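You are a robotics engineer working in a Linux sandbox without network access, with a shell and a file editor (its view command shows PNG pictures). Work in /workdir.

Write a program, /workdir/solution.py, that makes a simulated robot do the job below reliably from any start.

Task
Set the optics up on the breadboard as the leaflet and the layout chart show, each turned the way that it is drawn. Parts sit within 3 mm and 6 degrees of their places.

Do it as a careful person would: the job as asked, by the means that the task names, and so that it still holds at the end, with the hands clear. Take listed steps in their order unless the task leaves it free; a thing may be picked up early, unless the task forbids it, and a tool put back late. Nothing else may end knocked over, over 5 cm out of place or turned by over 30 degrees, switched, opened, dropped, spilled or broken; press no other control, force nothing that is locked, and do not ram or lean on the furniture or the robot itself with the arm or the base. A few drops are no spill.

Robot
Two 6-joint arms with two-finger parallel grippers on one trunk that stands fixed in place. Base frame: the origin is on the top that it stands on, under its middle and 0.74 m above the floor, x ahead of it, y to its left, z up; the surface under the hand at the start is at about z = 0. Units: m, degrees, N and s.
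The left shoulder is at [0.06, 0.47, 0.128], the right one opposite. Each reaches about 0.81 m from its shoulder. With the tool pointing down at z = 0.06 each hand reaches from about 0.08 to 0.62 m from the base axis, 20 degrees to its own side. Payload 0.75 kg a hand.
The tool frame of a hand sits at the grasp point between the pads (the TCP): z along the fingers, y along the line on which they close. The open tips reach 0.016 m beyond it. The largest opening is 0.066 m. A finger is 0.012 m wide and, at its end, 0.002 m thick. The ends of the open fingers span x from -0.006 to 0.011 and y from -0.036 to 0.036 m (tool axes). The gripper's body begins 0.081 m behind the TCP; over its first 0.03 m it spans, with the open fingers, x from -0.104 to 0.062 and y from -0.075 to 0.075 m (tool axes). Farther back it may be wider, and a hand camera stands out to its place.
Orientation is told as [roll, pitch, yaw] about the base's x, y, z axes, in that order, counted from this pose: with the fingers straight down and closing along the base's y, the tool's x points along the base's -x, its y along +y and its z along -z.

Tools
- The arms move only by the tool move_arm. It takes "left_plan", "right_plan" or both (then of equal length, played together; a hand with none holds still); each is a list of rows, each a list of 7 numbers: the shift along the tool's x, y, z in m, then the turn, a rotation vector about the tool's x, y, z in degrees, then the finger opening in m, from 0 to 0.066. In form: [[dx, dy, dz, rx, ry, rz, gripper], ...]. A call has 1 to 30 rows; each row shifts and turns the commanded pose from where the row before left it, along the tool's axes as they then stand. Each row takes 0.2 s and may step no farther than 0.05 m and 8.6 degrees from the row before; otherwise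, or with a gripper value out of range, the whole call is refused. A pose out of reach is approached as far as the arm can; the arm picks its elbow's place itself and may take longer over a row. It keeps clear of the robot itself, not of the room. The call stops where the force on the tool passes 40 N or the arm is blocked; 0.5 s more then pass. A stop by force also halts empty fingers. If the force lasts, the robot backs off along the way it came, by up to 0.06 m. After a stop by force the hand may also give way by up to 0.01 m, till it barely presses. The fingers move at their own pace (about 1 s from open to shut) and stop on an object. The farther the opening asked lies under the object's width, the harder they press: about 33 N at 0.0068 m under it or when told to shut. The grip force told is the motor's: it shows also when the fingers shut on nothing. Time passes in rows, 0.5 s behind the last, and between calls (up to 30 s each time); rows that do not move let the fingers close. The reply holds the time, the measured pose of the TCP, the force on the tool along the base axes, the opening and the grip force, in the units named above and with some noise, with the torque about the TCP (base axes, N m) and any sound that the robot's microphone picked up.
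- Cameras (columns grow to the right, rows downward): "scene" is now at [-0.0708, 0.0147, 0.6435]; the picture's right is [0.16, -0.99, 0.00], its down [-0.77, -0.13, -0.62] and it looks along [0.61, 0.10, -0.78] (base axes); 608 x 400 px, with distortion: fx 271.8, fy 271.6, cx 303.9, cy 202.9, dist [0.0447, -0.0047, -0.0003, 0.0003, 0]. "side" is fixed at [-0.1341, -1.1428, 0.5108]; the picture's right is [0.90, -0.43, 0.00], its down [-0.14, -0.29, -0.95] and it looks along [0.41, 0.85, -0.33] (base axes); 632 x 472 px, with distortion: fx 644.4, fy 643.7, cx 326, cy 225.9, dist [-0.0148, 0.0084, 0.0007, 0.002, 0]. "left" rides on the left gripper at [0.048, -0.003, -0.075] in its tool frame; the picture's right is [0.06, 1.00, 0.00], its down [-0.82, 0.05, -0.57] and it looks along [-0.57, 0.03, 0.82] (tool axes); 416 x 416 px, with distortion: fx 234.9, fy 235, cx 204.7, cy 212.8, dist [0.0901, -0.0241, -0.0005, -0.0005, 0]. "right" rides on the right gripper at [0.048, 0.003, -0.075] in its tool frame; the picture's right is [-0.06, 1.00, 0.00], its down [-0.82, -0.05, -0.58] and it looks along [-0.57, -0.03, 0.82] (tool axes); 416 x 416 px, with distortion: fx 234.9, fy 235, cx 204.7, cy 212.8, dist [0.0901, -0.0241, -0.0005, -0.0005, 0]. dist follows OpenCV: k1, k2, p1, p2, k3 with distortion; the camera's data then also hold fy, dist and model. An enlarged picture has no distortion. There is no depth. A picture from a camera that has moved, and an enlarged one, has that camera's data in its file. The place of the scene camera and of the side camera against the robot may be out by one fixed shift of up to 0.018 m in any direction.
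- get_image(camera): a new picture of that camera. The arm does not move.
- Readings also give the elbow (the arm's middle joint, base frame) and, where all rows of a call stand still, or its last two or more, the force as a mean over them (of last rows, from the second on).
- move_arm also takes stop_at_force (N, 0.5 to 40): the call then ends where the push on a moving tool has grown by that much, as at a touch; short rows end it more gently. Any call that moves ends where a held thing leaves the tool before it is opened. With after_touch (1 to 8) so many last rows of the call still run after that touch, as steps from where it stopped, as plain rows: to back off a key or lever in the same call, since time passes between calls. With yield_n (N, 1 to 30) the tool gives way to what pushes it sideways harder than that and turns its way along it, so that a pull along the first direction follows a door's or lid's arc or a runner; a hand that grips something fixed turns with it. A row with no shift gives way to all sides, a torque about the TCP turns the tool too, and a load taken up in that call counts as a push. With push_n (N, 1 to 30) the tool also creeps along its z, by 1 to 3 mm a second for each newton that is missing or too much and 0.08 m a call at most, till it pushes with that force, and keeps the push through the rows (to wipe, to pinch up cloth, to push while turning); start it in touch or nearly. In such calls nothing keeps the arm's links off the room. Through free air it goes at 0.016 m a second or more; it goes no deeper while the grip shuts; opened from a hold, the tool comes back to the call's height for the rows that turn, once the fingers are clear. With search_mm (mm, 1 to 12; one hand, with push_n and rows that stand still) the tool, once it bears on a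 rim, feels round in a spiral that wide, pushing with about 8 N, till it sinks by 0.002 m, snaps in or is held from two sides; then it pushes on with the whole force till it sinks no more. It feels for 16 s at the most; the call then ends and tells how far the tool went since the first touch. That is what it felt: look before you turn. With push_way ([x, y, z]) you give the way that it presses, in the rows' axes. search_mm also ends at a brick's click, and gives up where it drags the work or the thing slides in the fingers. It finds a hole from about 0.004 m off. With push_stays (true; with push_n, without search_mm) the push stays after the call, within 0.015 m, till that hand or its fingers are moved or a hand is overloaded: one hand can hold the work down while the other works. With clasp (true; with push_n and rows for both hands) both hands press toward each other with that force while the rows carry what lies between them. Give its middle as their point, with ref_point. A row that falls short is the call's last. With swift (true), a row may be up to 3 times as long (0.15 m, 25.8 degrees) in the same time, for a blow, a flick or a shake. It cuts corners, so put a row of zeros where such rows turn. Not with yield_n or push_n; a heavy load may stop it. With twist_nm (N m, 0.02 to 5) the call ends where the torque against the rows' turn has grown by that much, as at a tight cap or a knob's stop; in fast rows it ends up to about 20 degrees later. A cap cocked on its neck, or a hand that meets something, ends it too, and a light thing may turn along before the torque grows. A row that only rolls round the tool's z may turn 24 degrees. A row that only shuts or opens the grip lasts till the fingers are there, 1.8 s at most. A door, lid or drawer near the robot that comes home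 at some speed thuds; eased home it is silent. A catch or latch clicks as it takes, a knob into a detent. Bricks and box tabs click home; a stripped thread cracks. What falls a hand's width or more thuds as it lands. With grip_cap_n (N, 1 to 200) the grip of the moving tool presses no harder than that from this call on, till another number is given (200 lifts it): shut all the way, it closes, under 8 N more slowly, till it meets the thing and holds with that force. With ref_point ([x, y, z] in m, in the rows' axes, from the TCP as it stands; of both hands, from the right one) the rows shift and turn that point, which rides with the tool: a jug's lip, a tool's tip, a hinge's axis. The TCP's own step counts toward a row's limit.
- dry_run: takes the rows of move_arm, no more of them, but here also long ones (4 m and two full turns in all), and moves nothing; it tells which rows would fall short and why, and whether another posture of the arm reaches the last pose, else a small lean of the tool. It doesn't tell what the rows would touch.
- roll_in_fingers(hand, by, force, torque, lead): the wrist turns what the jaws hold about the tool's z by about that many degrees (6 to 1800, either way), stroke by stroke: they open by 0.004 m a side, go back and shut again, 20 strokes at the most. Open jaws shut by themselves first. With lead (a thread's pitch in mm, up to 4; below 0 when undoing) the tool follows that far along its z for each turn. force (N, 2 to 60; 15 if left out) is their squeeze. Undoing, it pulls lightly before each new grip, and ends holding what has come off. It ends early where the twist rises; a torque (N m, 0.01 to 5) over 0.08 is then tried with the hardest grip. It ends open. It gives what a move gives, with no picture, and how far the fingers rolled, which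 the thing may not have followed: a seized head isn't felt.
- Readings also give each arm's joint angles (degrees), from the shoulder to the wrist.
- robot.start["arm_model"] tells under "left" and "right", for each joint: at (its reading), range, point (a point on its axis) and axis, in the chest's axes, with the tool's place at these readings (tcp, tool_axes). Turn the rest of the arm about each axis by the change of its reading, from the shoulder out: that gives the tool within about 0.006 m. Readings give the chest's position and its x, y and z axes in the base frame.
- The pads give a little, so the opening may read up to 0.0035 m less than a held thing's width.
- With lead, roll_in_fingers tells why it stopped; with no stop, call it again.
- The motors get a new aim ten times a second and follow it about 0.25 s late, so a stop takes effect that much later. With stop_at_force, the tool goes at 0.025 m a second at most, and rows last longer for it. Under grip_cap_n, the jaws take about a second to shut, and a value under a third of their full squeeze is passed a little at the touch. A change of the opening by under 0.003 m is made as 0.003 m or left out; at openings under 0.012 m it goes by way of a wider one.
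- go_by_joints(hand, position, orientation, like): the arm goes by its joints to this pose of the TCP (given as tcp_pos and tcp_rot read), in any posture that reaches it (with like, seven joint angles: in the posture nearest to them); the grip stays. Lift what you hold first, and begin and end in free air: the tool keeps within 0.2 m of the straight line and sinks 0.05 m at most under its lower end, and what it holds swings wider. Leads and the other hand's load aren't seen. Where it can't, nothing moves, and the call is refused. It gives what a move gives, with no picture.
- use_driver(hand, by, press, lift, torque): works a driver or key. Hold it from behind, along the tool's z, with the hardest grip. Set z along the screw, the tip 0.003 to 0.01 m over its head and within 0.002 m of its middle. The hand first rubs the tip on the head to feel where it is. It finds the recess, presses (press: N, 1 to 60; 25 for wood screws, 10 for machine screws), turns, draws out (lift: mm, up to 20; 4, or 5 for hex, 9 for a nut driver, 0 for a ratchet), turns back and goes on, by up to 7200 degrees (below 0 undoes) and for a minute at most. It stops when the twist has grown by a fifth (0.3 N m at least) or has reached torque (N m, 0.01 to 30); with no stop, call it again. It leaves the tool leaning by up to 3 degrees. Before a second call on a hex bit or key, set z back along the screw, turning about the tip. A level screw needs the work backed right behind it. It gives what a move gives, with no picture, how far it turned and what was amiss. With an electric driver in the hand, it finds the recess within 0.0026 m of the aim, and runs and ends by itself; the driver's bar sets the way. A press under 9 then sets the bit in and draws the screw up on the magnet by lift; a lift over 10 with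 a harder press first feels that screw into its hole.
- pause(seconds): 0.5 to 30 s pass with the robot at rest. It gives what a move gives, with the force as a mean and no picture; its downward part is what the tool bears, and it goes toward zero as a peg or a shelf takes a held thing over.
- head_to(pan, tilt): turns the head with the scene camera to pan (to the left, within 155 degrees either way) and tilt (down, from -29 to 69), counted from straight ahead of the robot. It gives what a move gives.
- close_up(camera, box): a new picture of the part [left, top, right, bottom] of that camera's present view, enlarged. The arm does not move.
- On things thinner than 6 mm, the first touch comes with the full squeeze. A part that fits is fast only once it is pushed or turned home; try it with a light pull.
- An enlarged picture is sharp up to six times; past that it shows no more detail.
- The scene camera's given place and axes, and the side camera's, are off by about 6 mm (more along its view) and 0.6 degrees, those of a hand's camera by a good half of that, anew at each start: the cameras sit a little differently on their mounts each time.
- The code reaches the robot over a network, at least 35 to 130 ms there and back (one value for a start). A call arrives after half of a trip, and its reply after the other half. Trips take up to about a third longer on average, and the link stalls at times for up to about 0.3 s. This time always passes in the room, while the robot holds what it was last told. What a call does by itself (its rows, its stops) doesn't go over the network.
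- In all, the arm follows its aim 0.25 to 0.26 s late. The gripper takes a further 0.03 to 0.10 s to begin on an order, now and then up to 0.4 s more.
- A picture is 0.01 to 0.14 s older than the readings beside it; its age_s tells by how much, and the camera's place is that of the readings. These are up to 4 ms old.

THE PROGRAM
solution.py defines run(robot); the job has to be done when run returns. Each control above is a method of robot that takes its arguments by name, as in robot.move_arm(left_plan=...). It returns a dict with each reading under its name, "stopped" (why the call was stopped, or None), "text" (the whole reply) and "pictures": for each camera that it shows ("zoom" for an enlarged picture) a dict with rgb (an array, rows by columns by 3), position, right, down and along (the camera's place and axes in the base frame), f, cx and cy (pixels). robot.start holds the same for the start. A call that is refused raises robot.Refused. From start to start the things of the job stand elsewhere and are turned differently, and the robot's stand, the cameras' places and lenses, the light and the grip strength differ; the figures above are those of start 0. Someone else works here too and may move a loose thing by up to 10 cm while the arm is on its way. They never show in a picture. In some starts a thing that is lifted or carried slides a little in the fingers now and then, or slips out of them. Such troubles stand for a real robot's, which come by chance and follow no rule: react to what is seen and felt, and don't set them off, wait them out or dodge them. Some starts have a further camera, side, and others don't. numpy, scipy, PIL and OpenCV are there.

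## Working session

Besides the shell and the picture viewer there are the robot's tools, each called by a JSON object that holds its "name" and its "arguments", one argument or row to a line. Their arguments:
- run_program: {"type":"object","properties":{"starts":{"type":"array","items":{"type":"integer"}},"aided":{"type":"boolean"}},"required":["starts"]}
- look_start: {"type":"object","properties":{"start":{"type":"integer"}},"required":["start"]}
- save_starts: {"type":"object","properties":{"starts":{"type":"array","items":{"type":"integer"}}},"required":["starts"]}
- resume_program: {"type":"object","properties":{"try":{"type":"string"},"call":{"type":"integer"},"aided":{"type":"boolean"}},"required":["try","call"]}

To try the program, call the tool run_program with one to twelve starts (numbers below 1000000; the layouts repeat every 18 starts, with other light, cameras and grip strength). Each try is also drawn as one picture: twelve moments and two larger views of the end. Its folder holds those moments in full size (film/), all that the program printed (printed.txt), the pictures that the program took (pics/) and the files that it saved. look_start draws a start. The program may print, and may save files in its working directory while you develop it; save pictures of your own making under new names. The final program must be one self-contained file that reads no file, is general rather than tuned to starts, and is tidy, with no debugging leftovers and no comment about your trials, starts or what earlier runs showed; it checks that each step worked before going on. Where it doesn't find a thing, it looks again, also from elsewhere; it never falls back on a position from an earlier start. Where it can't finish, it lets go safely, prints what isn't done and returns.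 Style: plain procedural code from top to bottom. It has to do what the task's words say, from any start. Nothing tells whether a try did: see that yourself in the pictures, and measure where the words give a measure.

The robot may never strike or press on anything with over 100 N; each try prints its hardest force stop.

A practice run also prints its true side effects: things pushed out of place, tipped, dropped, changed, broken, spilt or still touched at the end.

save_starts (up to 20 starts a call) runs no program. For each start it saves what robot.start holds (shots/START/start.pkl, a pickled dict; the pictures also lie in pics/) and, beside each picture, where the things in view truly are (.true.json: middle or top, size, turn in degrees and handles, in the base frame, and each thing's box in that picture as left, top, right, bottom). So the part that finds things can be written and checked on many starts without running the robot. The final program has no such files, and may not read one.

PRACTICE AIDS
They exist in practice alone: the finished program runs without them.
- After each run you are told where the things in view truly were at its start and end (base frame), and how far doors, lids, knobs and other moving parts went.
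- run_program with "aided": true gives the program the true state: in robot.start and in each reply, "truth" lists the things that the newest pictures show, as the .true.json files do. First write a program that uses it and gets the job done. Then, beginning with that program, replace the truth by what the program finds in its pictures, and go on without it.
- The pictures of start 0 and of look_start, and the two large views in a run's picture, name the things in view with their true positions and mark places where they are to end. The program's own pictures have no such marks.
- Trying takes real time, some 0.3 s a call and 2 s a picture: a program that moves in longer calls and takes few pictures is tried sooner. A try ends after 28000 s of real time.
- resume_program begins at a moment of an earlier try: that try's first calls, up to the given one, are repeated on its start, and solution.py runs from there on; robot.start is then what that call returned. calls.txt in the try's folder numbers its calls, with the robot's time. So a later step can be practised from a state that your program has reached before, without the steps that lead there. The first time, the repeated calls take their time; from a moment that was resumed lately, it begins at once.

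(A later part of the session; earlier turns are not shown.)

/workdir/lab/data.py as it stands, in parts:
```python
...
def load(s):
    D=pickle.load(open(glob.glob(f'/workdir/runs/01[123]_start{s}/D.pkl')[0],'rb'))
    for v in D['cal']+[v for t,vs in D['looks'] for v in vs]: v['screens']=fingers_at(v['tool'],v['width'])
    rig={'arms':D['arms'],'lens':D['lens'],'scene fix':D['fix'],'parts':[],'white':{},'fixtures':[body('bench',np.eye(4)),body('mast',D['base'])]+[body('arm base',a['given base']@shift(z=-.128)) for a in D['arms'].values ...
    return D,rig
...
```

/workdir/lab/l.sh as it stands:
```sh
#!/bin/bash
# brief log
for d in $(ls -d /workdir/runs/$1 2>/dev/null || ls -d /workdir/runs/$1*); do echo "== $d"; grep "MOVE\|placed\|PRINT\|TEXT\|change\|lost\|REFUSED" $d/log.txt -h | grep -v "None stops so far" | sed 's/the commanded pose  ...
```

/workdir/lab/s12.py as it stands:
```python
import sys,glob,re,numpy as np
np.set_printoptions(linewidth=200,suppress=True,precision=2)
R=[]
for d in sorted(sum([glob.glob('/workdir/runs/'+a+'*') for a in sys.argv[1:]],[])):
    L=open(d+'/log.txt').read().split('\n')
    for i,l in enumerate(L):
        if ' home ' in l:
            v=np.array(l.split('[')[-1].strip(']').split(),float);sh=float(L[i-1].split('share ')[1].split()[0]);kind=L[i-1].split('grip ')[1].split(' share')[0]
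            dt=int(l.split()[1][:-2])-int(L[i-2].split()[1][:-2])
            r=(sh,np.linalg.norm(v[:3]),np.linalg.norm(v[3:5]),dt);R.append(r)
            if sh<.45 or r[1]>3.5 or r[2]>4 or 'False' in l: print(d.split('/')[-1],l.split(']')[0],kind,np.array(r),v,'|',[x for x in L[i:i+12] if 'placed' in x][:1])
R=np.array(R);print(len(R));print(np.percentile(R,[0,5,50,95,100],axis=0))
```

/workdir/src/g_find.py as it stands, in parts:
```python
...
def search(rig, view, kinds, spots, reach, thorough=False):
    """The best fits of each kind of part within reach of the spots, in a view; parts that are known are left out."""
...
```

{"name": "run_program", "arguments": {
  "starts": [306,307,308,309,310,311]
}}

```text
start 306: the program ran to its end; ended at 1523 s after 1221 calls; force stops 0; side effects: none; picture: runs/038_start306/film.png
truly, at the start (base frame, m): fibre collimator middle [0.379, -0.032, 0.052], turned -23.0 degrees; half-wave plate middle [0.205, 0.525, 0.041], turned -62.0 degrees; brass iris middle [0.353, 0.075, 0.057], turned -178.0 degrees; silver mirror middle [0.426, 0.281, 0.017], turned -103.0 degrees; silver mirror middle [0.285, -0.158, 0.026], turned 1.0 degrees; silver mirror middle [0.269, 0.277, 0.017], turned -85.0 degrees; quarter-wave plate middle [0.329, -0.303, 0.049], turned 116.0 degrees; focusing lens middle [0.486, 0.1, 0.053], turned 65.0 degrees; red photodiode middle [0.176, 0.095, 0.047], turned 114.0 degrees; beam dump middle [0.495, -0.196, 0.039], turned 98.0 degrees; optical isolator middle [0.262, -0.36, 0.013], turned 167.0 degrees; splitter cube middle [0.279, 0.492, 0.015], turned 65.0 degrees; vapour cell middle [0.485, -0.389, 0.014], turned 71.0 degrees; magnetic shield middle [0.409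, 0.504, 0.017], turned -114.0 degrees; filter block middle [0.531, -0.268, 0.018], turned 66.0 degrees; layout chart middle [0.669, -0.175, 0.133], turned -90.0 degrees
truly, at the end (base frame, m): fibre collimator middle [0.46, 0.219, 0.06], turned -1.0 degrees; half-wave plate middle [0.46, 0.08, 0.061], turned -180.0 degrees; brass iris middle [0.46, 0.01, 0.065], turned -179.0 degrees; silver mirror middle [0.305, 0.232, 0.062], turned 0.0 degrees; silver mirror middle [0.466, -0.125, 0.062], turned -135.0 degrees; silver mirror middle [0.299, -0.126, 0.062], turned 134.0 degrees; quarter-wave plate middle [0.305, 0.124, 0.061], turned -179.0 degrees; focusing lens middle [0.36, -0.05, 0.061], turned 90.0 degrees; red photodiode middle [0.411, -0.05, 0.067], turned -90.0 degrees; beam dump middle [0.249, -0.05, 0.06], turned 90.0 degrees; optical isolator middle [0.46, 0.15, 0.083], turned -90.0 degrees; splitter cube middle [0.305, -0.05, 0.083], turned -90.0 degrees; vapour cell middle [0.305, 0.042, 0.083], turned 90.0 degrees; magnetic shield middle [0.305, 0.042, 0.085], turned 90.0 degrees; filter block middle [0.305, 0.174, 0.083], turned 179.0 degrees
Setback: the left arm stopped in row 1 (left hand): the held thing left the tool; the commanded pose is now the measured one.
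Setback: the half-wave plate has slipped out of the fingers.
Setback: the right arm stopped in row 10 (right hand): the held thing left the tool; the commanded pose is now the measured one.
Setback: the filter has slipped out of the fingers.
Setback: the vapour cell is not where it was.
All parts are set up as the chart shows.

start 307: the program ran to its end; ended at 1593 s after 1293 calls; force stops 0; side effects: none; picture: runs/038_start307/film.png
truly, at the start (base frame, m): fibre collimator middle [0.179, -0.188, 0.039], turned -129.0 degrees; half-wave plate middle [0.368, 0.291, 0.049], turned -112.0 degrees; brass iris middle [0.347, -0.333, 0.017], turned -43.0 degrees; silver mirror middle [0.228, 0.274, 0.018], turned 66.0 degrees; silver mirror middle [0.495, -0.16, 0.029], turned -20.0 degrees; silver mirror middle [0.339, 0.18, 0.017], turned -95.0 degrees; quarter-wave plate middle [0.252, -0.196, 0.053], turned 125.0 degrees; focusing lens middle [0.495, -0.014, 0.053], turned 63.0 degrees; red photodiode middle [0.204, 0.384, 0.047], turned -84.0 degrees; beam dump middle [0.2, -0.088, 0.039], turned -100.0 degrees; optical isolator middle [0.493, -0.433, 0.013], turned -34.0 degrees; splitter cube middle [0.175, 0.076, 0.015], turned -33.0 degrees; vapour cell middle [0.175, -0.287, 0.014], turned 176.0 degrees; magnetic shield middle [0.525, 0.36, 0.017], turned 91.0 degrees; filter block middle [0.165, -0.353, 0.018], turned -136.0 degrees; layout chart middle [0.641, -0.299, 0.133], turned -90.0 degrees
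truly, at the end (base frame, m): fibre collimator middle [0.46, 0.119, 0.06], turned 0.0 degrees; half-wave plate middle [0.46, -0.02, 0.061], turned -179.0 degrees; brass iris middle [0.46, -0.09, 0.065], turned 0.0 degrees; silver mirror middle [0.3, -0.225, 0.062], turned 135.0 degrees; silver mirror middle [0.466, -0.225, 0.062], turned -135.0 degrees; silver mirror middle [0.305, 0.133, 0.062], turned -1.0 degrees; quarter-wave plate middle [0.305, 0.025, 0.061], turned 178.0 degrees; focusing lens middle [0.36, -0.15, 0.061], turned 91.0 degrees; red photodiode middle [0.412, -0.15, 0.067], turned -90.0 degrees; beam dump middle [0.25, -0.15, 0.06], turned 90.0 degrees; optical isolator middle [0.459, 0.05, 0.083], turned -90.0 degrees; splitter cube middle [0.305, -0.15, 0.083], turned -90.0 degrees; vapour cell middle [0.305, -0.058, 0.083], turned -90.0 degrees; magnetic shield middle [0.304, -0.057, 0.085], turned 90.0 degrees; filter block middle [0.305, 0.074, 0.083], turned 0.0 degrees
Setback: the photodiode does not go in.
All parts are set up as the chart shows.

start 308: the program ran to its end; ended at 1455 s after 1143 calls; force stops 0; side effects: none; picture: runs/038_start308/film.png
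truly, at the start (base frame, m): fibre collimator middle [0.187, -0.205, 0.039], turned 5.0 degrees; half-wave plate middle [0.193, 0.422, 0.014], turned 78.0 degrees; brass iris middle [0.496, -0.246, 0.045], turned -36.0 degrees; silver mirror middle [0.215, 0.5, 0.019], turned -32.0 degrees; silver mirror middle [0.362, -0.206, 0.022], turned 44.0 degrees; silver mirror middle [0.37, 0.276, 0.017], turned -94.0 degrees; quarter-wave plate middle [0.436, -0.127, 0.053], turned 123.0 degrees; focusing lens middle [0.172, 0.203, 0.041], turned 54.0 degrees; red photodiode middle [0.307, 0.458, 0.047], turned 46.0 degrees; beam dump middle [0.108, 0.082, 0.013], turned 172.0 degrees; optical isolator middle [0.36, -0.375, 0.013], turned -30.0 degrees; splitter cube middle [0.283, 0.596, 0.015], turned -66.0 degrees; vapour cell middle [0.426, -0.486, 0.014], turned 103.0 degrees; magnetic shield middle [0.087, 0.238, 0.017], turned 179.0 degrees; filter block middle [0.191, -0.365, 0.018], turned -139.0 degrees; layout chart middle [0.639, -0.27, 0.133], turned -88.0 degrees
truly, at the end (base frame, m): fibre collimator middle [0.46, 0.219, 0.06], turned -1.0 degrees; half-wave plate middle [0.46, 0.08, 0.061], turned 0.0 degrees; brass iris middle [0.46, 0.01, 0.065], turned -1.0 degrees; silver mirror middle [0.465, -0.125, 0.062], turned -135.0 degrees; silver mirror middle [0.305, 0.232, 0.062], turned 0.0 degrees; silver mirror middle [0.3, -0.126, 0.062], turned 135.0 degrees; quarter-wave plate middle [0.305, 0.124, 0.061], turned -180.0 degrees; focusing lens middle [0.36, -0.05, 0.061], turned -90.0 degrees; red photodiode middle [0.412, -0.05, 0.067], turned -90.0 degrees; beam dump middle [0.249, -0.05, 0.06], turned 90.0 degrees; optical isolator middle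 [0.46, 0.15, 0.083], turned -90.0 degrees; splitter cube middle [0.305, -0.05, 0.083], turned 90.0 degrees; vapour cell middle [0.305, 0.042, 0.083], turned -90.0 degrees; magnetic shield middle [0.305, 0.042, 0.085], turned 90.0 degrees; filter block middle [0.305, 0.174, 0.083], turned 180.0 degrees; leaflet middle [0.609, 0.378, 0.133], turned -79.0 degrees
All parts are set up as the chart shows.

start 309: the program ran to its end; ended at 1279 s after 1045 calls; force stops 0; side effects: none; picture: runs/038_start309/film.png
truly, at the start (base frame, m): fibre collimator middle [0.353, -0.313, 0.047], turned -17.0 degrees; half-wave plate middle [0.392, 0.218, 0.053], turned 159.0 degrees; brass iris middle [0.262, -0.152, 0.057], turned 48.0 degrees; silver mirror middle [0.36, 0.107, 0.029], turned -27.0 degrees; silver mirror middle [0.448, -0.034, 0.029], turned 56.0 degrees; silver mirror middle [0.269, 0.126, 0.029], turned 3.0 degrees; quarter-wave plate middle [0.271, -0.052, 0.053], turned -124.0 degrees; focusing lens middle [0.274, 0.204, 0.053], turned -180.0 degrees; red photodiode middle [0.434, 0.441, 0.047], turned 149.0 degrees; beam dump middle [0.359, 0.018, 0.052], turned -168.0 degrees; optical isolator middle [0.468, -0.369, 0.013], turned 54.0 degrees; splitter cube middle [0.307, 0.559, 0.015], turned 24.0 degrees; vapour cell middle [0.125, -0.311, 0.014], turned -149.0 degrees; magnetic shield middle [0.168, 0.327, 0.017], turned 115.0 degrees; filter block middle [0.351, -0.475, 0.018], turned -7.0 degrees; leaflet middle [0.614, 0.268, 0.133], turned -90.0 degrees
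truly, at the end (base frame, m): fibre collimator middle [0.46, 0.219, 0.06], turned -1.0 degrees; half-wave plate middle [0.46, 0.08, 0.061], turned -180.0 degrees; brass iris middle [0.46, 0.01, 0.065], turned 0.0 degrees; silver mirror middle [0.3, -0.125, 0.062], turned 135.0 degrees; silver mirror middle [0.465, -0.126, 0.062], turned -135.0 degrees; silver mirror middle [0.305, 0.233, 0.062], turned -1.0 degrees; quarter-wave plate middle [0.305, 0.124, 0.061], turned 179.0 degrees; focusing lens middle [0.36, -0.05, 0.061], turned 90.0 degrees; red photodiode middle [0.412, -0.05, 0.067], turned -90.0 degrees; beam dump middle [0.25, -0.05, 0.06], turned 90.0 degrees; optical isolator middle [0.46, 0.15, 0.083], turned -90.0 degrees; splitter cube middle [0.305, -0.05, 0.083], turned 89.0 degrees; vapour cell middle [0.305, 0.042, 0.083], turned 90.0 degrees; magnetic shield middle [0.306, 0.041, 0.085], turned -90.0 degrees; filter block middle [0.305, 0.174, 0.083], turned 0.0 degrees; leaflet middle [0.614, 0.268, 0.133], turned -90.0 degrees
All parts are set up as the chart shows.

start 310: the program ran to its end; ended at 1934 s after 1548 calls; force stops 0; side effects: none; picture: runs/038_start310/film.png
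truly, at the start (base frame, m): fibre collimator middle [0.521, -0.33, 0.039], turned 83.0 degrees; half-wave plate middle [0.206, 0.331, 0.041], turned -63.0 degrees; brass iris middle [0.452, -0.378, 0.045], turned 113.0 degrees; silver mirror middle [0.379, 0.136, 0.029], turned -58.0 degrees; silver mirror middle [0.328, -0.195, 0.038], turned -170.0 degrees; silver mirror middle [0.469, 0.427, 0.019], turned -102.0 degrees; quarter-wave plate middle [0.372, -0.389, 0.041], turned -52.0 degrees; focusing lens middle [0.374, 0.042, 0.053], turned 165.0 degrees; red photodiode middle [0.273, 0.449, 0.047], turned 94.0 degrees; beam dump middle [0.44, -0.458, 0.039], turned -112.0 degrees; optical isolator middle [0.056, -0.113, 0.013], turned -122.0 degrees; splitter cube middle [0.079, 0.128, 0.015], turned -169.0 degrees; vapour cell middle [0.232, -0.402, 0.014], turned 21.0 degrees; magnetic shield middle [0.371, 0.518, 0.017], turned -101.0 degrees; filter block middle [0.223, -0.313, 0.018], turned -60.0 degrees; leaflet middle [0.633, 0.308, 0.133], turned -92.0 degrees
truly, at the end (base frame, m): fibre collimator middle [0.46, 0.219, 0.06], turned 0.0 degrees; half-wave plate middle [0.46, 0.08, 0.061], turned 1.0 degrees; brass iris middle [0.46, 0.01, 0.065], turned 0.0 degrees; silver mirror middle [0.466, -0.125, 0.062], turned -135.0 degrees; silver mirror middle [0.305, 0.233, 0.062], turned 0.0 degrees; silver mirror middle [0.299, -0.126, 0.062], turned 135.0 degrees; quarter-wave plate middle [0.305, 0.124, 0.061], turned -180.0 degrees; focusing lens middle [0.36, -0.049, 0.061], turned 89.0 degrees; red photodiode middle [0.411, -0.05, 0.067], turned -90.0 degrees; beam dump middle [0.249, -0.05, 0.06], turned 90.0 degrees; optical isolator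 middle [0.46, 0.15, 0.083], turned -90.0 degrees; splitter cube middle [0.305, -0.05, 0.083], turned -90.0 degrees; vapour cell middle [0.305, 0.042, 0.083], turned -90.0 degrees; magnetic shield middle [0.305, 0.043, 0.085], turned 90.0 degrees; filter block middle [0.305, 0.174, 0.083], turned 0.0 degrees; leaflet middle [0.633, 0.308, 0.133], turned -92.0 degrees
Setback: the right arm stopped in row 18 (right hand): the held thing left the tool; the commanded pose is now the measured one.
Setback: the isolator has slipped out of the fingers.
Setback: the quarter-wave plate has slipped out of the fingers.
Setback: the right arm stopped in row 9 (right hand): the held thing left the tool; the commanded pose is now the measured one.
Setback: the quarter-wave plate has slipped out of the fingers.
Setback: the beam dump is not where it was.
Setback: the filter does not go in.
Setback: the filter does not go in.
All parts are set up as the chart shows.

start 311: the program ran to its end; ended at 1383 s after 1104 calls; force stops 0; side effects: none; picture: runs/038_start311/film.png
truly, at the start (base frame, m): fibre collimator middle [0.245, -0.105, 0.052], turned 54.0 degrees; half-wave plate middle [0.327, 0.251, 0.053], turned 165.0 degrees; brass iris middle [0.526, -0.148, 0.045], turned -40.0 degrees; silver mirror middle [0.508, -0.003, 0.026], turned 114.0 degrees; silver mirror middle [0.424, -0.125, 0.029], turned 169.0 degrees; silver mirror middle [0.188, 0.303, 0.016], turned -125.0 degrees; quarter-wave plate middle [0.199, -0.292, 0.041], turned 162.0 degrees; focusing lens middle [0.425, 0.478, 0.041], turned -128.0 degrees; red photodiode middle [0.376, 0.545, 0.047], turned 32.0 degrees; beam dump middle [0.518, -0.28, 0.039], turned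 125.0 degrees; optical isolator middle [0.573, -0.473, 0.013], turned -8.0 degrees; splitter cube middle [0.203, 0.41, 0.015], turned 118.0 degrees; vapour cell middle [0.167, -0.343, 0.014], turned 174.0 degrees; magnetic shield middle [0.057, 0.297, 0.017], turned 21.0 degrees; filter block middle [0.279, -0.44, 0.018], turned 167.0 degrees; leaflet middle [0.619, 0.277, 0.133], turned -88.0 degrees
truly, at the end (base frame, m): fibre collimator middle [0.46, 0.219, 0.06], turned 0.0 degrees; half-wave plate middle [0.46, 0.08, 0.061], turned -178.0 degrees; brass iris middle [0.46, 0.01, 0.065], turned 0.0 degrees; silver mirror middle [0.465, -0.126, 0.062], turned -135.0 degrees; silver mirror middle [0.305, 0.233, 0.062], turned 0.0 degrees; silver mirror middle [0.299, -0.126, 0.062], turned 135.0 degrees; quarter-wave plate middle [0.305, 0.124, 0.061], turned 0.0 degrees; focusing lens middle [0.36, -0.05, 0.061], turned 90.0 degrees; red photodiode middle [0.411, -0.05, 0.067], turned -90.0 degrees; beam dump middle [0.249, -0.05, 0.06], turned 90.0 degrees; optical isolator middle [0.46, 0.15, 0.083], turned -90.0 degrees; splitter cube middle [0.305, -0.05, 0.083], turned -90.0 degrees; vapour cell middle [0.305, 0.042, 0.083], turned 90.0 degrees; magnetic shield middle [0.306, 0.042, 0.085], turned -90.0 degrees; filter block middle [0.305, 0.174, 0.083], turned 0.0 degrees; leaflet middle [0.619, 0.277, 0.133], turned -88.0 degrees
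Setback: the left arm stopped in row 3 (left hand): the held thing left the tool; the commanded pose is now the measured one.
Setback: the lens has slipped out of the fingers.
Setback: the left arm stopped in row 11 (left hand): the held thing left the tool; the commanded pose is now the measured one.
Setback: the mirror has slipped out of the fingers.
All parts are set up as the chart shows.
```

```bash
cd /workdir/lab; python s12.py 038; cat easel.py | head -30; python - <<'E'
import json,glob
for f in glob.glob('/workdir/shots/2/pics/*scene*.true.json')+glob.glob('/workdir/shots/2/*scene*.true.json'):
    t=json.load(open(f));print([x for x in (t if isinstance(t,list) else t.get('things',t)) if 'leaf' in str(x) or 'chart' in str(x)])
E
./l.sh 038_start310 | tail -22
```

```text
038_start306 [599 626s photodiode [0.58 3.51 2.4  1.  ] [ 3.5 -0.2 -0.1 -0.1 -2.4 -0.6] | ['[608 631s] placed [ 0.   0.  -0.1  0.3 -0.  -0.6]']
038_start311 [538 600s photodiode [0.62 3.51 2.6  1.  ] [ 3.5  0.2  0.1  0.1 -2.6 -0.2] | ['[547 605s] placed [ 0.1  0.5  0.1  0.3 -0.  -0.3]']
104
[[0.57 0.1  0.   0.  ]
 [0.61 0.42 0.1  0.  ]
 [0.74 0.84 0.38 1.  ]
 [0.84 1.79 1.88 2.  ]
 [0.86 3.51 3.11 6.  ]]
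import sys,glob,cv2,numpy as np
# shift of the two easels between the first and the last whole scene picture / film frame
for d in sorted(sum([glob.glob(f'/workdir/runs/{r}*') for r in sys.argv[1:]],[])):
    fs=sorted(glob.glob(d+'/film/*.png'))
    if not fs: continue
    ims=[cv2.imread(f,0) for f in fs]; last=ims[-1]; h,w=last.shape
    out=[]
    for k in range(1,11):
        a=ims[k]
        p=cv2.goodFeaturesToTrack(last,400,0.02,4,mask=np.pad(np.ones((h//4,w),np.uint8),((0,h-h//4),(0,0))))
        q,st,err=cv2.calcOpticalFlowPyrLK(last,a,p,None,winSize=(15,15),maxLevel=2)
        ok=(st[:,0]>0)&(err[:,0]<10); m=(q-p)[:,0]; L=p[:,0,0]<w/2
        out.append(' '.join(f"{np.percentile(np.linalg.norm(m[ok&s],axis=1),60):.1f}" if (ok&s).sum()>8 else ' - ' for s in (L,~L)))
    print(d[-13:],' | '.join(out))
[{'name': 'layout chart', 'centre': [0.639, -0.27, 0.133], 'size': [0.42, 0.193, 0.265], 'yaw': -88.0, 'tilt': 0, 'foot_top_z': [0.0, 0.265], 'box': [351, -2, 537, 136]}]
[835 1077s] quarter-wave plate right 6.4/2 w37 34>60 to [-55. 75. 20.]
[849 1086s] TEXT move_arm stopped in row 9 (right hand): the held thing left the tool; 
[849 1086s] PRINT Setback: the right arm stopped in row 9 (right hand): the held thing left the tool; 
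[850 1086s] PRINT Setback: the quarter-wave plate has slipped out of the fingers.
[890 1111s] change beam dump 0.431
[896 1118s] PRINT Setback: the beam dump is not where it was.
[940 1155s] filter right 4.0/2 w36 0>0 to [-220. -10. 0.] => [ 1.6 -0.7 -1.1 0.1 -0.1 0.3]
[973 1177s] filter left 2.0/1 w36 0>0 to [-55. 125. 64.8]
[1053 1217s] PRINT Setback: the filter does not go in.
[1117 1255s] PRINT Setback: the filter does not go in.
 => [-0.8 1. 0.1 -0. 0. -0.6]
[1137 1267s] filter left 2.6/1 w16 0>0 to [-55. 125. 64.8] => [-0.6 -0. -0.6 0. -0. -0.4]
[1177 1296s] mirror right 9.9/3 w38 8>36 to [-188.1 -250.2 14.5] up-0.15 => [-0.7 0. 0.6 -0.9 0.6 -1.5]
[1209 1325s] mirror right 6.0/2 w38 54>45 to [-55. 75. 20.] => [-0.6 -0.9 0.3 0. 0.4 -0.1]
[1254 1352s] mirror left 2.1/1 w38 0>0 to [-55. 175. 20.] => [-0.3 0.7 0.2 0. -0. -0.1]
[1297 1376s] quarter-wave plate right 3.8/1 w37 49>45 to [-55. 75. 20.] => [-0.9 0.3 0.7 0.1 0. 0.3]
[1343 1401s] vapour cell right 2.5/1 w25 14>15 to [-55. -8. 68.7] => [ 0.3 -0.1 -0.1 -0.5 0.2 0. ]
[1383 1422s] beam dump right 4.9/2 w31 44>45 to [-112. -100. 20.] => [-0.6 0.5 0.1 0.2 0.2 0.4]
[1425 1449s] beam dump right 2.0/1 w31 0>0 to [-112. -100. 20.] => [-0.2 0.4 0.6 0. -0.2 -0.2]
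[1466 1473s] splitter cube left 2.4/1 w30 30>30 to [ -55. -100. 67.7] => [-0.2 0.3 -0.4 -0.2 0.2 0.3]
[1507 1495s] shield left 2.1/1 w41 1>0 to [-55. -8. 67.8] => [-0.7 0.3 0.3 0.2 0.1 -0. ]
[1548 1517s] PRINT All parts are set up as the chart shows.
```

```bash
cd /workdir/lab; sed -n '/CARRY filter.*-55.  125/,/placed/p' ../runs/038_start310/log.txt | grep -v "askew\|afar" | cut -c1-135 | awk '/ sink /{printf "%s/%s ", $4,$5; next} {print}' | head -70
```

```text
[986 1183s] CARRY filter left cost 2.0/1 w35 tilt 0>0 from [-220.3  -11.     0.1] up1.00 to [-55.  125.   64.8] up1.00
[989 1187s] bench bench share 0.59 score 0 [-0.5 -0.3 -0.4  0.   0.   0. ]
[990 1188s] grip filter share 0.67 score 136 [-0.4  0.3  0.   0.5  0.5  0.4] [0. 0. 0. 0. 0. 0.] 28
[991 1188s] glide [ 0.9 -0.4  0.5 -0.1  0.1  0. ]
[993 1189s] bench bench share 0.60 score 0 [-0.1 -0.5 -0.3  0.   0.   0. ]
[994 1190s] grip filter share 0.62 score 111 [ 0.1 -0.1 -0.  -0.1 -0.  -0. ] [ 0.2 -0.1 -0.  -0.2 -0.3 -0.2] -22
8.6/2.3 3.1/1.8 3.0/1.7 3.2/1.2 -0.1/1.6 -0.4/1.6 -1.2/1.3 -1.4/1.2 -1.8/1.2 -1.8/1.2 -1.8/1.2 -1.6/1.2 -1.6/1.3 -1.7/1.1 -1.8/1.1 -1.7/1.1 [1012 1198s] bench bench share 0.60 score 0 [-0.  -0.3 -0.4  0.   0.   0. ]
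[1013 1198s] grip filter share 0.63 score 109 [-0.3  0.2  0.1  0.2  0.5  0.1] [0. 0. 0. 0. 0. 0.] 31
[1014 1199s] glide [-0.7  1.5  0.6 -0.   0.2 -0.1]
[1016 1200s] bench bench share 0.61 score 0 [-0.2  0.  -0.3  0.   0.   0. ]
[1017 1201s] grip filter share 0.66 score 119 [ 0.  -0.1 -0.  -0.1  0.  -0. ] [ 0.1 -0.3 -0.1 -0.6 -0.1 -0.3] -16
9.0/1.7 3.1/2.2 3.1/2.1 3.0/1.4 -1.0/1.2 -1.3/1.3 -1.5/1.5 -1.6/1.5 -1.8/1.5 -1.8/1.4 -1.7/1.4 -1.6/0.6 -1.9/0.7 -2.0/0.7 -1.9/0.0 -1.9/0.2 [1035 1208s] bench bench share 0.60 score 0 [-0.3 -0.2 -0.4  0.   0.   0. ]
[1036 1209s] grip filter share 0.65 score 108 [-2.  -0.1 -0.  -0.   4.3  0.4] [0. 0. 0. 0. 0. 0.] 92
[1037 1209s] glide [ 1.1 -0.5  0.9  0.1  0.  -0.1]
[1039 1210s] bench bench share 0.66 score 0 [ 0.1  0.1 -0.4  0.   0.   0. ]
[1040 1211s] grip filter share 0.68 score 138 [ 0.1  0.  -0.1  0.1  0.  -0.1] [0. 0. 0. 0. 0. 0.] 5
8.9/1.9 4.3/1.0 1.0/1.1 -2.3/1.2 -2.7/1.2 -2.8/1.3 -2.8/1.3 -2.7/1.5 -2.6/1.5 -2.5/1.5 -2.5/1.5 -2.4/1.5 -2.4/1.5 [1053 1217s] PRINT Setback: the filter does not go in.
[1054 1218s] CARRY filter left cost 2.0/1 w35 tilt 5>5 from [-220.3  -11.     0.1] up1.00 to [-55.  125.   64.8] up1.00
[1057 1226s] bench bench share 0.63 score 0 [ 0.   0.1 -0.3  0.   0.   0. ]
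[1058 1227s] grip filter share 0.63 score 162 [-0.1 -0.  -0.1 -0.1  0.2 -0. ] [-0.1 -0.  -0.2 -0.   0.5 -0.1] -4
[1059 1228s] glide [ 0.  -0.8  0.3  0.2  0.2 -0.5]
[1061 1229s] bench bench share 0.63 score 0 [ 0.3 -0.1 -0.4  0.   0.   0. ]
[1062 1229s] grip filter share 0.65 score 164 [-0.2  0.  -0.3  0.1  0.6 -0. ] [0. 0. 0. 0. 0. 0.] 10
8.2/3.3 7.1/0.4 3.5/1.2 1.7/0.8 -1.7/1.3 -2.0/1.4 -2.1/1.3 -2.2/1.3 -2.4/1.4 -2.5/1.5 -2.6/0.9 -2.5/0.5 -2.6/0.5 -2.5/0.5 [1078 1236s] bench bench share 0.61 score 0 [ 0.4 -0.  -0.1  0.   0.   0. ]
[1079 1237s] grip filter share 0.62 score 157 [ 1.9  0.   0.  -0.1 -3.8  0.4] [0. 0. 0. 0. 0. 0.] 152
[1080 1238s] glide [-1.1  0.5 -0.5  0.  -0.1  0.2]
[1082 1239s] bench bench share 0.62 score 0 [ 0.1 -0.2 -0.2  0.   0.   0. ]
[1083 1240s] grip filter share 0.60 score 124 [-0.   0.  -0.1 -0.   0.   0. ] [-0.  -0.1 -0.1 -0.3  0.1 -0.1] 3
7.6/3.5 6.6/1.2 4.0/0.5 2.0/0.7 -1.6/1.2 -2.0/1.3 -2.1/1.3 -2.5/1.4 -2.5/1.4 -2.5/1.4 -2.4/0.9 -2.3/0.8 -2.3/0.8 -2.3/0.8 [1099 1246s] bench bench share 0.63 score 0 [ 0.1 -0.  -0.1  0.   0.   0. ]
[1100 1247s] grip filter share 0.59 score 120 [ 1.9  0.1 -0.1  0.4 -4.  -0.2] [0. 0. 0. 0. 0. 0.] 103
[1101 1248s] glide [ 0.2  1.1  1.   0.1 -0.   0.1]
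[1103 1249s] bench bench share 0.63 score 0 [ 0.4  0.2 -0.3  0.   0.   0. ]
[1104 1249s] grip filter share 0.68 score 133 [-0.1 -0.   0.1 -0.   0.  -0. ] [-0.   0.   0.1  0.  -0.  -0.1] 0
9.4/1.3 2.9/0.3 0.3/0.9 -1.9/1.4 -2.2/1.5 -2.6/1.4 -2.7/1.4 -2.8/1.2 -2.9/1.2 -2.8/1.1 -2.8/0.9 -2.7/0.7 -2.7/0.7 [1117 1255s] PRINT Setback: the filter does not go in.
[1118 1256s] CARRY filter left cost 4.6/2 w35 tilt 2>2 from [-220.3  -11.     0.1] up1.00 to [-220.  -10.    0.] up1.00
[1122 1260s] grip filter share 0.61 score 57 [ 1.7 -0.2 -1.8 -0.4 -3.4 -0.4] [0. 0. 0. 0. 0. 0.] 68
[1123 1260s] glide [-1.2  0.4  1.4 -0.2  0.  -0.5]
10.4/3.6 1.4/2.2 [1130 1263s] look filter share 0.78 score 129
[1130 1263s] handsaw [-0.8  1.   0.1 -0.   0.  -0.6]
[1130 1263s] placed [-0.8  1.   0.1 -0.   0.  -0.6]
[1150 1273s] CARRY filter left cost 2.0/1 w15 tilt 0>0 from [-220.9   -9.3   -0.1] up1.00 to [-55.  125.   64.8] up1.00
[1153 1275s] bench bench share 0.65 score 0 [ 0.2 -0.1  0.2  0.   0.   0. ]
[1154 1276s] grip filter share 0.66 score 162 [-0.  -0.  -0.1  0.   0.  -0. ] [-0.  -0.  -0.1  0.   0.  -0. ] 2
[1155 1277s] glide [-1.1  0.9  0.4  0.1  0.   0.1]
[1157 1277s] bench bench share 0.63 score 0 [ 0.1 -0.3  0.4  0.   0.   0. ]
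[1158 1278s] grip filter share 0.65 score 144 [-0.   0.  -0.1  0.   0.   0. ] [-0.   0.  -0.1  0.1  0.   0. ] -4
7.9/1.7 3.9/0.5 -0.8/0.3 -3.7/0.2 [1163 1281s] grip filter share 0.61 score 55 [ 0.1  0.1  0.1  0.  -0.1  0. ] [ 0.1  0.2  0.2  0.2 -0.2  0.1] -1
[1163 1281s] home True [ 0.   0.3  0.8  0.9 -1.3 -0. ]
[1169 1283s] look filter share 0.61 score 89
[1169 1283s] handsaw [-0.4 -0.3  0.1  0.  -0.  -0.3]
[1169 1283s] bench bench share 0.66 score 0 [0.4 0.1 0.6 0.  0.  0. ]
[1172 1285s] placed [-0.6 -0.  -0.6  0.  -0.  -0.4]
```

```bash
cd /workdir/lab; python easel.py 036 038; cat > s13.py <<'E'
import sys,glob,re,numpy as np
n=0
for d in sorted(sum([glob.glob('/workdir/runs/'+a+'*') for a in sys.argv[1:]],[])):
    try: L=open(d+'/log.txt').read().split('\n')
    except: continue
    seq=[]
    for i,l in enumerate(L):
        m=re.search(r'CARRY (.*) (left|right) cost',l)
        if m: kind=m[1];w=l.split(' to ')[-1];z=float(w.split(']')[0].split()[-1]);flat=z<14 or 'up1.00' not in w
        if ' sink ' in l:
            w=l.split('sink ')[1].split();seq.append((float(w[0]),float(w[1])))
        elif seq:
            n+=not flat
            if not flat and seq[-1][0]>-3: print(d[-12:],l.split()[0],kind[:8],' '.join(f'{h:.1f}/{a:.1f}' for h,a in seq if h<2.5))
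            seq=[]
print(n)
E
python s13.py 033 036 037 038
```

```text
/036_start300 0.1 0.2 | 0.1 0.2 | 0.1 0.2 | 0.2 0.2 | 0.1 0.2 | 0.1 0.2 | 0.1 0.2 | 0.1 0.2 | 0.1 0.2 | 0.1 0.2
/036_start301 0.1 0.2 | 0.2 0.3 | 0.1  -  | 0.1 0.2 | 0.1 0.3 | 0.2 0.2 | 0.1 0.2 | 0.1 0.2 | 0.1 0.2 | 0.1 0.2
/036_start302 0.1 0.2 | 0.2 0.2 | 0.1 0.2 | 0.1 0.2 | 0.2 0.2 | 0.1 0.2 | 0.2 0.2 | 0.1 0.2 | 0.1 0.2 | 0.1 0.2
/036_start303 0.2 0.3 | 0.2 0.3 | 0.2 0.3 | 0.2 0.3 | 0.2 0.3 | 0.2 0.3 | 0.2 0.3 | 0.2 0.3 | 0.1 0.3 | 0.2 0.3
/036_start304 0.9 0.2 | 1.1 0.2 | 1.1 0.2 | 1.3 0.2 | 1.0 0.2 | 1.0 0.2 | 1.0 0.2 | 0.8 0.2 | 0.1 0.2 | 0.2 0.2
/036_start305 0.1 0.2 | 0.1 0.2 | 0.1 0.2 | 0.2 0.2 | 0.2 0.2 | 0.2 0.2 | 0.1 0.2 | 0.1 0.2 | 0.1 0.2 | 0.1 0.2
/038_start306 0.2 0.3 | 0.2 0.3 | 0.2 0.3 | 0.2 0.3 | 0.2 0.3 | 0.2 0.3 | 0.2 0.3 | 0.2 0.3 | 0.3 0.3 | 0.2 0.3
/038_start307 0.2 0.2 | 0.1 0.2 | 0.1 0.2 | 0.1 0.2 | 0.1 0.2 | 0.1 0.2 | 0.2 0.2 | 0.1 0.1 | 0.1 0.2 | 0.1 0.2
/038_start308 0.1 0.2 | 0.1 0.2 | 0.1 0.3 | 0.1 0.2 | 0.1 0.2 | 0.1 0.2 | 0.1 0.2 | 0.1 0.2 | 0.1 0.2 | 0.2 0.2
/038_start309 0.1 0.2 | 0.1 0.2 | 0.1 0.2 | 0.1 0.2 | 0.1 0.2 | 0.1 0.2 | 0.1 0.2 | 0.1 0.2 | 0.1 0.2 | 0.1 0.2
/038_start310 0.2 0.3 | 0.2 0.3 | 0.1 0.3 | 0.2 0.2 | 0.2 0.3 | 0.2 0.2 | 0.1 0.3 | 0.2 0.3 | 0.2 0.2 | 0.2 0.3
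/038_start311 0.3 0.3 | 0.3 0.3 | 0.2 0.2 | 0.2 0.2 | 0.2 0.3 | 0.2 0.3 | 0.2 0.3 | 0.2 0.3 | 0.2 0.3 | 0.2 0.3
/033_start12 [357 fibre co 2.2/1.8 0.3/1.1 0.2/0.4 -1.3/1.2 -1.5/1.1 -1.6/1.1 -1.9/0.8 -2.7/0.6 -2.9/0.6 -2.7/0.4 -2.7/0.4 -2.8/0.3
/033_start12 [422 fibre co -0.3/1.4 -0.7/0.6 -1.2/1.1 -1.3/1.3 -1.5/1.5 -1.6/1.5 -1.7/1.5 -1.7/1.3 -1.7/1.4 -1.7/1.5 -1.8/1.3
/033_start12 [569 photodio 1.8/1.0 -0.0/0.8 -0.5/0.9 -0.9/1.1 -1.1/1.3 -1.2/1.4 -1.3/1.3 -1.3/1.0
/033_start12 [590 photodio 0.6/1.4 0.1/0.7 -1.0/1.4 -1.0/1.4 -1.1/1.4 -1.1/1.4 -1.1/1.3 -1.0/1.0 -1.1/0.6 -1.0/0.6 -1.0/0.6
/033_start12 [865 quarter- -0.9/1.5 -0.9/1.7 -1.0/1.4 -1.1/1.1 -1.1/0.8 -1.9/0.4 -2.0/0.4 -2.0/0.5 -2.1/0.6 -2.2/0.7 -2.2/0.8
/033_start12 [886 quarter- 1.1/1.7 0.7/1.3 0.5/0.8 -1.9/1.9 -1.8/1.8 -2.1/1.2 -2.3/0.8 -2.5/0.7 -2.5/0.9 -2.5/0.9 -2.5/0.8
/033_start13 [241 half-wav -0.9/1.4 -1.2/1.3 -1.6/1.5 -1.6/1.7 -1.5/1.1 -1.4/1.2 -1.4/1.2 -1.4/1.0 -1.3/1.0
/033_start13 [801 quarter- 1.8/1.4 1.4/1.4 1.9/2.2 1.5/1.9 0.8/1.0 -0.9/1.3 -0.9/0.7 -0.9/0.7 -1.0/0.6 -1.4/0.7 -1.0/1.9
/033_start13 [821 quarter- -0.3/1.2 -0.4/1.2 -0.7/0.5 -2.1/1.4 -2.1/1.3 -2.2/0.7 -2.4/0.6 -2.4/0.6 -2.4/0.7 -2.5/0.7 -2.6/0.7
/033_start13 [887 filter 0.2/1.4 0.1/1.3 0.0/1.3 0.0/1.2 -0.1/1.2 -0.1/1.3 -0.2/1.2 -0.2/1.1 -0.3/1.0 -0.4/1.0 -0.3/0.6
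/033_start13 [985 mirror 1.0/0.6 -1.3/2.4 -1.3/2.2 -1.3/2.1 -1.3/1.6 -2.3/1.4 -2.3/1.4 -2.4/1.5 -2.2/1.8 -2.1/1.3 -2.1/1.2
/033_start13 [1006 mirror 0.3/0.4 -1.4/2.5 -1.7/2.5 -2.4/1.8 -2.7/1.8 -2.6/1.7 -2.6/1.7 -2.8/1.7 -2.8/1.6 -2.7/1.6 -2.7/1.6
/033_start15 [506 photodio 2.0/1.9 1.9/2.1 1.6/0.4 -0.7/1.4 -0.8/0.4 -1.4/0.8 -1.6/1.1 -1.7/1.1 -1.9/0.6 -1.9/0.8
/033_start15 [1098 shield 2.2/1.3 2.2/0.9 1.8/1.8 1.8/1.7 1.6/1.6 1.6/1.5 1.8/0.2 1.8/0.2 1.8/0.2 1.8/0.2 1.8/0.2 1.8/0.2 1.8/0.2
/033_start16 [719 mirror 1.0/1.7 1.5/1.0 -0.1/0.3 -0.3/0.5 -1.3/2.4 -1.4/2.1 -1.6/2.0 -1.6/2.0
/033_start16 [740 mirror 0.5/1.0 -0.9/1.5 -1.4/1.5 -1.4/1.3 -1.4/1.3 -1.4/0.8 -1.5/0.8 -1.5/0.7 -1.4/0.6 -1.6/0.6 -1.7/0.4
033_start209 [273 half-wav 1.1/0.7 0.1/1.6 -1.6/0.6 -1.6/0.5 -1.7/0.5 -1.8/0.5 -1.8/0.6 -1.8/0.6
033_start209 [550 lens -0.9/1.1 -1.0/1.0 -1.1/1.6 -1.1/1.1 -1.2/1.1 -1.3/0.4 -1.3/0.5 -1.4/0.5 -1.4/0.4 -1.5/0.4 -1.5/0.4
036_start300 [341 isolator 0.0/1.4 -0.2/1.5 -0.4/1.6 -0.8/1.6 -0.9/1.6 -1.2/1.6 -1.4/1.6 -1.8/1.6 -1.8/1.5 -1.8/1.5 -1.9/1.5 -1.9/1.4
036_start300 [365 isolator -0.0/1.1 -0.1/1.2 -0.2/1.2 -0.3/1.4 -0.8/1.4 -0.9/1.4 -1.1/1.4 -1.5/1.6 -1.6/1.6
036_start300 [432 fibre co 2.0/1.5 1.1/2.2 0.9/1.6 0.8/1.5 0.5/1.3 0.7/2.0 0.4/1.2 0.3/1.1 0.2/0.9 0.0/2.2 0.1/1.1 0.0/1.2 -0.2/1.1
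036_start300 [499 fibre co -1.3/0.7 -1.8/1.0 -1.8/1.2 -1.7/1.3 -1.8/1.4 -1.9/1.2 -2.0/1.3 -2.0/1.3 -2.0/1.1 -2.1/0.5 -2.1/0.6
036_start300 [792 mirror 1.0/3.4 0.5/1.3 -0.0/1.1 0.1/1.2 0.1/1.1 0.0/1.2 -0.3/1.6 -0.3/1.8 -0.3/0.8 -0.4/0.7 -0.5/0.7 -1.1/0.9
036_start300 [941 quarter- -0.3/1.7 -0.4/1.7 -1.0/1.6 -2.1/1.5 -2.1/1.7 -2.2/1.2 -2.3/1.1 -1.9/0.7 -2.0/0.7 -2.1/0.6 -2.2/0.6 -2.4/0.5
036_start301 [192 iris 1.2/0.6 1.0/0.5 0.8/1.8 0.7/1.7 0.2/0.4 0.2/0.4 0.1/0.3 -0.0/0.3 -0.0/0.3 -0.1/0.3
036_start301 [216 iris 2.3/2.2 2.4/2.5 2.4/1.2 2.1/1.7 1.8/2.2 2.0/1.6 1.5/1.5 1.3/1.0 0.5/1.7 0.7/2.6 1.8/1.8 1.4/1.0 1.3/1.0
036_start302 [454 fibre co 1.3/1.0 -1.7/1.2 -2.2/1.0 -2.3/1.1 -2.1/0.8 -2.2/0.9 -2.2/0.9 -2.2/1.0 -2.2/1.0 -2.2/0.8
036_start302 [650 mirror 2.4/5.3 1.0/0.9 -0.5/1.0 -0.5/1.1 -0.7/1.2 -0.8/1.3 -0.9/0.5 -0.8/0.5 -0.8/0.4 -0.8/0.4 -0.8/0.4 -0.8/0.5
036_start302 [741 mirror -0.7/1.8 -0.6/1.3 -0.6/1.3 -1.0/0.9 -1.7/1.3 -1.8/0.4 -2.0/0.3 -2.1/0.3 -2.3/0.3 -2.4/0.6 -2.6/0.4
036_start302 [758 mirror -0.6/1.0 -0.5/2.3 -0.4/1.3 -0.2/1.3 0.1/1.4 0.3/0.9 -1.6/1.2 -1.7/1.3 -0.8/1.1 -0.6/1.2 -0.4/1.1
036_start302 [1001 quarter- 0.0/1.0 -0.2/1.2 -0.4/1.2 0.3/2.2 -0.2/1.1 -1.2/1.3 -1.2/1.3 -0.8/1.6 -1.6/0.8 -1.5/0.7 -1.5/0.7 -1.5/0.7
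036_start303 [831 mirror 2.0/1.4 1.5/0.9 -0.2/1.3 -0.2/1.2 -0.2/1.2 -0.3/1.2 -0.8/0.5 -0.8/0.6 -0.8/0.5 -0.8/0.5 -0.8/0.5
037_start304 [1555 shield 1.8/0.6 1.5/0.6 1.5/0.6 1.5/0.6 1.4/0.4 1.4/0.4 1.4/0.4 1.4/0.5
037_start304 [1574 shield 1.7/0.2 1.6/0.6 1.5/0.6 1.5/0.6 1.5/0.7 1.5/0.8 1.6/0.5 1.6/0.5
038_start306 [473 fibre co -1.4/0.6 -2.6/1.1 -2.6/1.2 -2.7/1.2 -2.7/1.1 -2.8/1.3 -2.9/1.3 -2.7/1.1 -2.7/1.0 -2.7/1.0 -2.7/0.9
038_start306 [541 lens -0.1/2.9 -0.3/1.2 -0.3/1.1 1.0/2.4 0.5/1.7 0.1/0.8 -1.5/0.8 -1.5/0.7 -1.5/0.8 -1.5/0.8
038_start306 [1154 splitter 0.7/1.4 0.7/1.1 -0.3/2.1 -0.5/2.2 -1.6/0.6 -1.9/0.6 -2.0/0.6 -2.1/0.6 -2.2/0.6 -2.3/0.6
038_start307 [445 fibre co 0.1/1.6 -0.4/1.8 -0.0/1.9 -0.7/0.9 -0.7/1.9 -2.3/0.6 -2.5/0.2 -2.4/0.1 -2.4/0.0 -2.4/0.0 -2.4/0.0
038_start307 [561 photodio 2.1/1.8 0.4/1.5 0.3/0.7 -0.5/2.0 -1.4/1.3 -1.4/1.3 -0.3/0.2 -0.3/0.3 -0.2/0.4 -0.2/0.4 -0.2/0.4 -0.1/0.4
038_start307 [578 photodio 1.6/2.0 1.6/0.5 -0.5/0.9 -0.4/0.5 -0.7/0.3 -0.9/0.2 -1.0/0.5 -1.1/0.4
038_start307 [598 photodio 0.5/2.8 0.6/0.9 -0.6/1.6 -1.1/0.9 -1.7/1.1 -1.9/1.3 -1.9/1.4 -1.9/1.4 -2.0/1.4 -2.0/1.4
038_start307 [807 mirror 0.0/1.1 -0.5/1.2 -1.2/2.0 -1.3/2.0 -1.4/2.3 -1.5/2.3 -1.9/2.3 -2.0/2.2 -2.0/2.2 -2.0/2.2 -2.0/1.9 -1.9/0.5
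038_start308 [516 photodio 0.4/3.1 0.7/1.9 1.1/1.0 0.9/0.6 1.0/1.1 0.9/1.1 0.7/1.1 -0.0/1.9 0.1/1.9 0.1/1.3
038_start308 [540 photodio 2.2/1.9 1.6/2.3 1.0/2.6 1.3/2.0 2.1/0.5 -1.3/0.8 -0.5/1.8 -1.0/1.0 -1.4/0.8 -2.3/0.5
038_start308 [866 filter -0.4/1.8 -1.1/1.4 -1.5/1.3 -0.9/1.2 -1.2/1.3 -1.5/1.2 -1.5/1.2 -1.8/1.1 -1.8/1.1 -1.7/1.2 -1.7/1.2 -1.6/1.2
038_start310 [511 lens 0.6/2.4 0.0/1.6 -0.3/1.5 -0.2/1.6 0.1/0.8 -1.0/0.9 -1.1/0.8 -1.3/0.7 -1.4/0.6 -1.9/0.3 -2.0/0.4
038_start310 [1012 filter -0.1/1.6 -0.4/1.6 -1.2/1.3 -1.4/1.2 -1.8/1.2 -1.8/1.2 -1.8/1.2 -1.6/1.2 -1.6/1.3 -1.7/1.1 -1.8/1.1 -1.7/1.1
038_start310 [1035 filter -1.0/1.2 -1.3/1.3 -1.5/1.5 -1.6/1.5 -1.8/1.5 -1.8/1.4 -1.7/1.4 -1.6/0.6 -1.9/0.7 -2.0/0.7 -1.9/0.0 -1.9/0.2
038_start310 [1053 filter 1.0/1.1 -2.3/1.2 -2.7/1.2 -2.8/1.3 -2.8/1.3 -2.7/1.5 -2.6/1.5 -2.5/1.5 -2.5/1.5 -2.4/1.5 -2.4/1.5
038_start310 [1078 filter 1.7/0.8 -1.7/1.3 -2.0/1.4 -2.1/1.3 -2.2/1.3 -2.4/1.4 -2.5/1.5 -2.6/0.9 -2.5/0.5 -2.6/0.5 -2.5/0.5
038_start310 [1099 filter 2.0/0.7 -1.6/1.2 -2.0/1.3 -2.1/1.3 -2.5/1.4 -2.5/1.4 -2.5/1.4 -2.4/0.9 -2.3/0.8 -2.3/0.8 -2.3/0.8
038_start310 [1117 filter 0.3/0.9 -1.9/1.4 -2.2/1.5 -2.6/1.4 -2.7/1.4 -2.8/1.2 -2.9/1.2 -2.8/1.1 -2.8/0.9 -2.7/0.7 -2.7/0.7
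371
```

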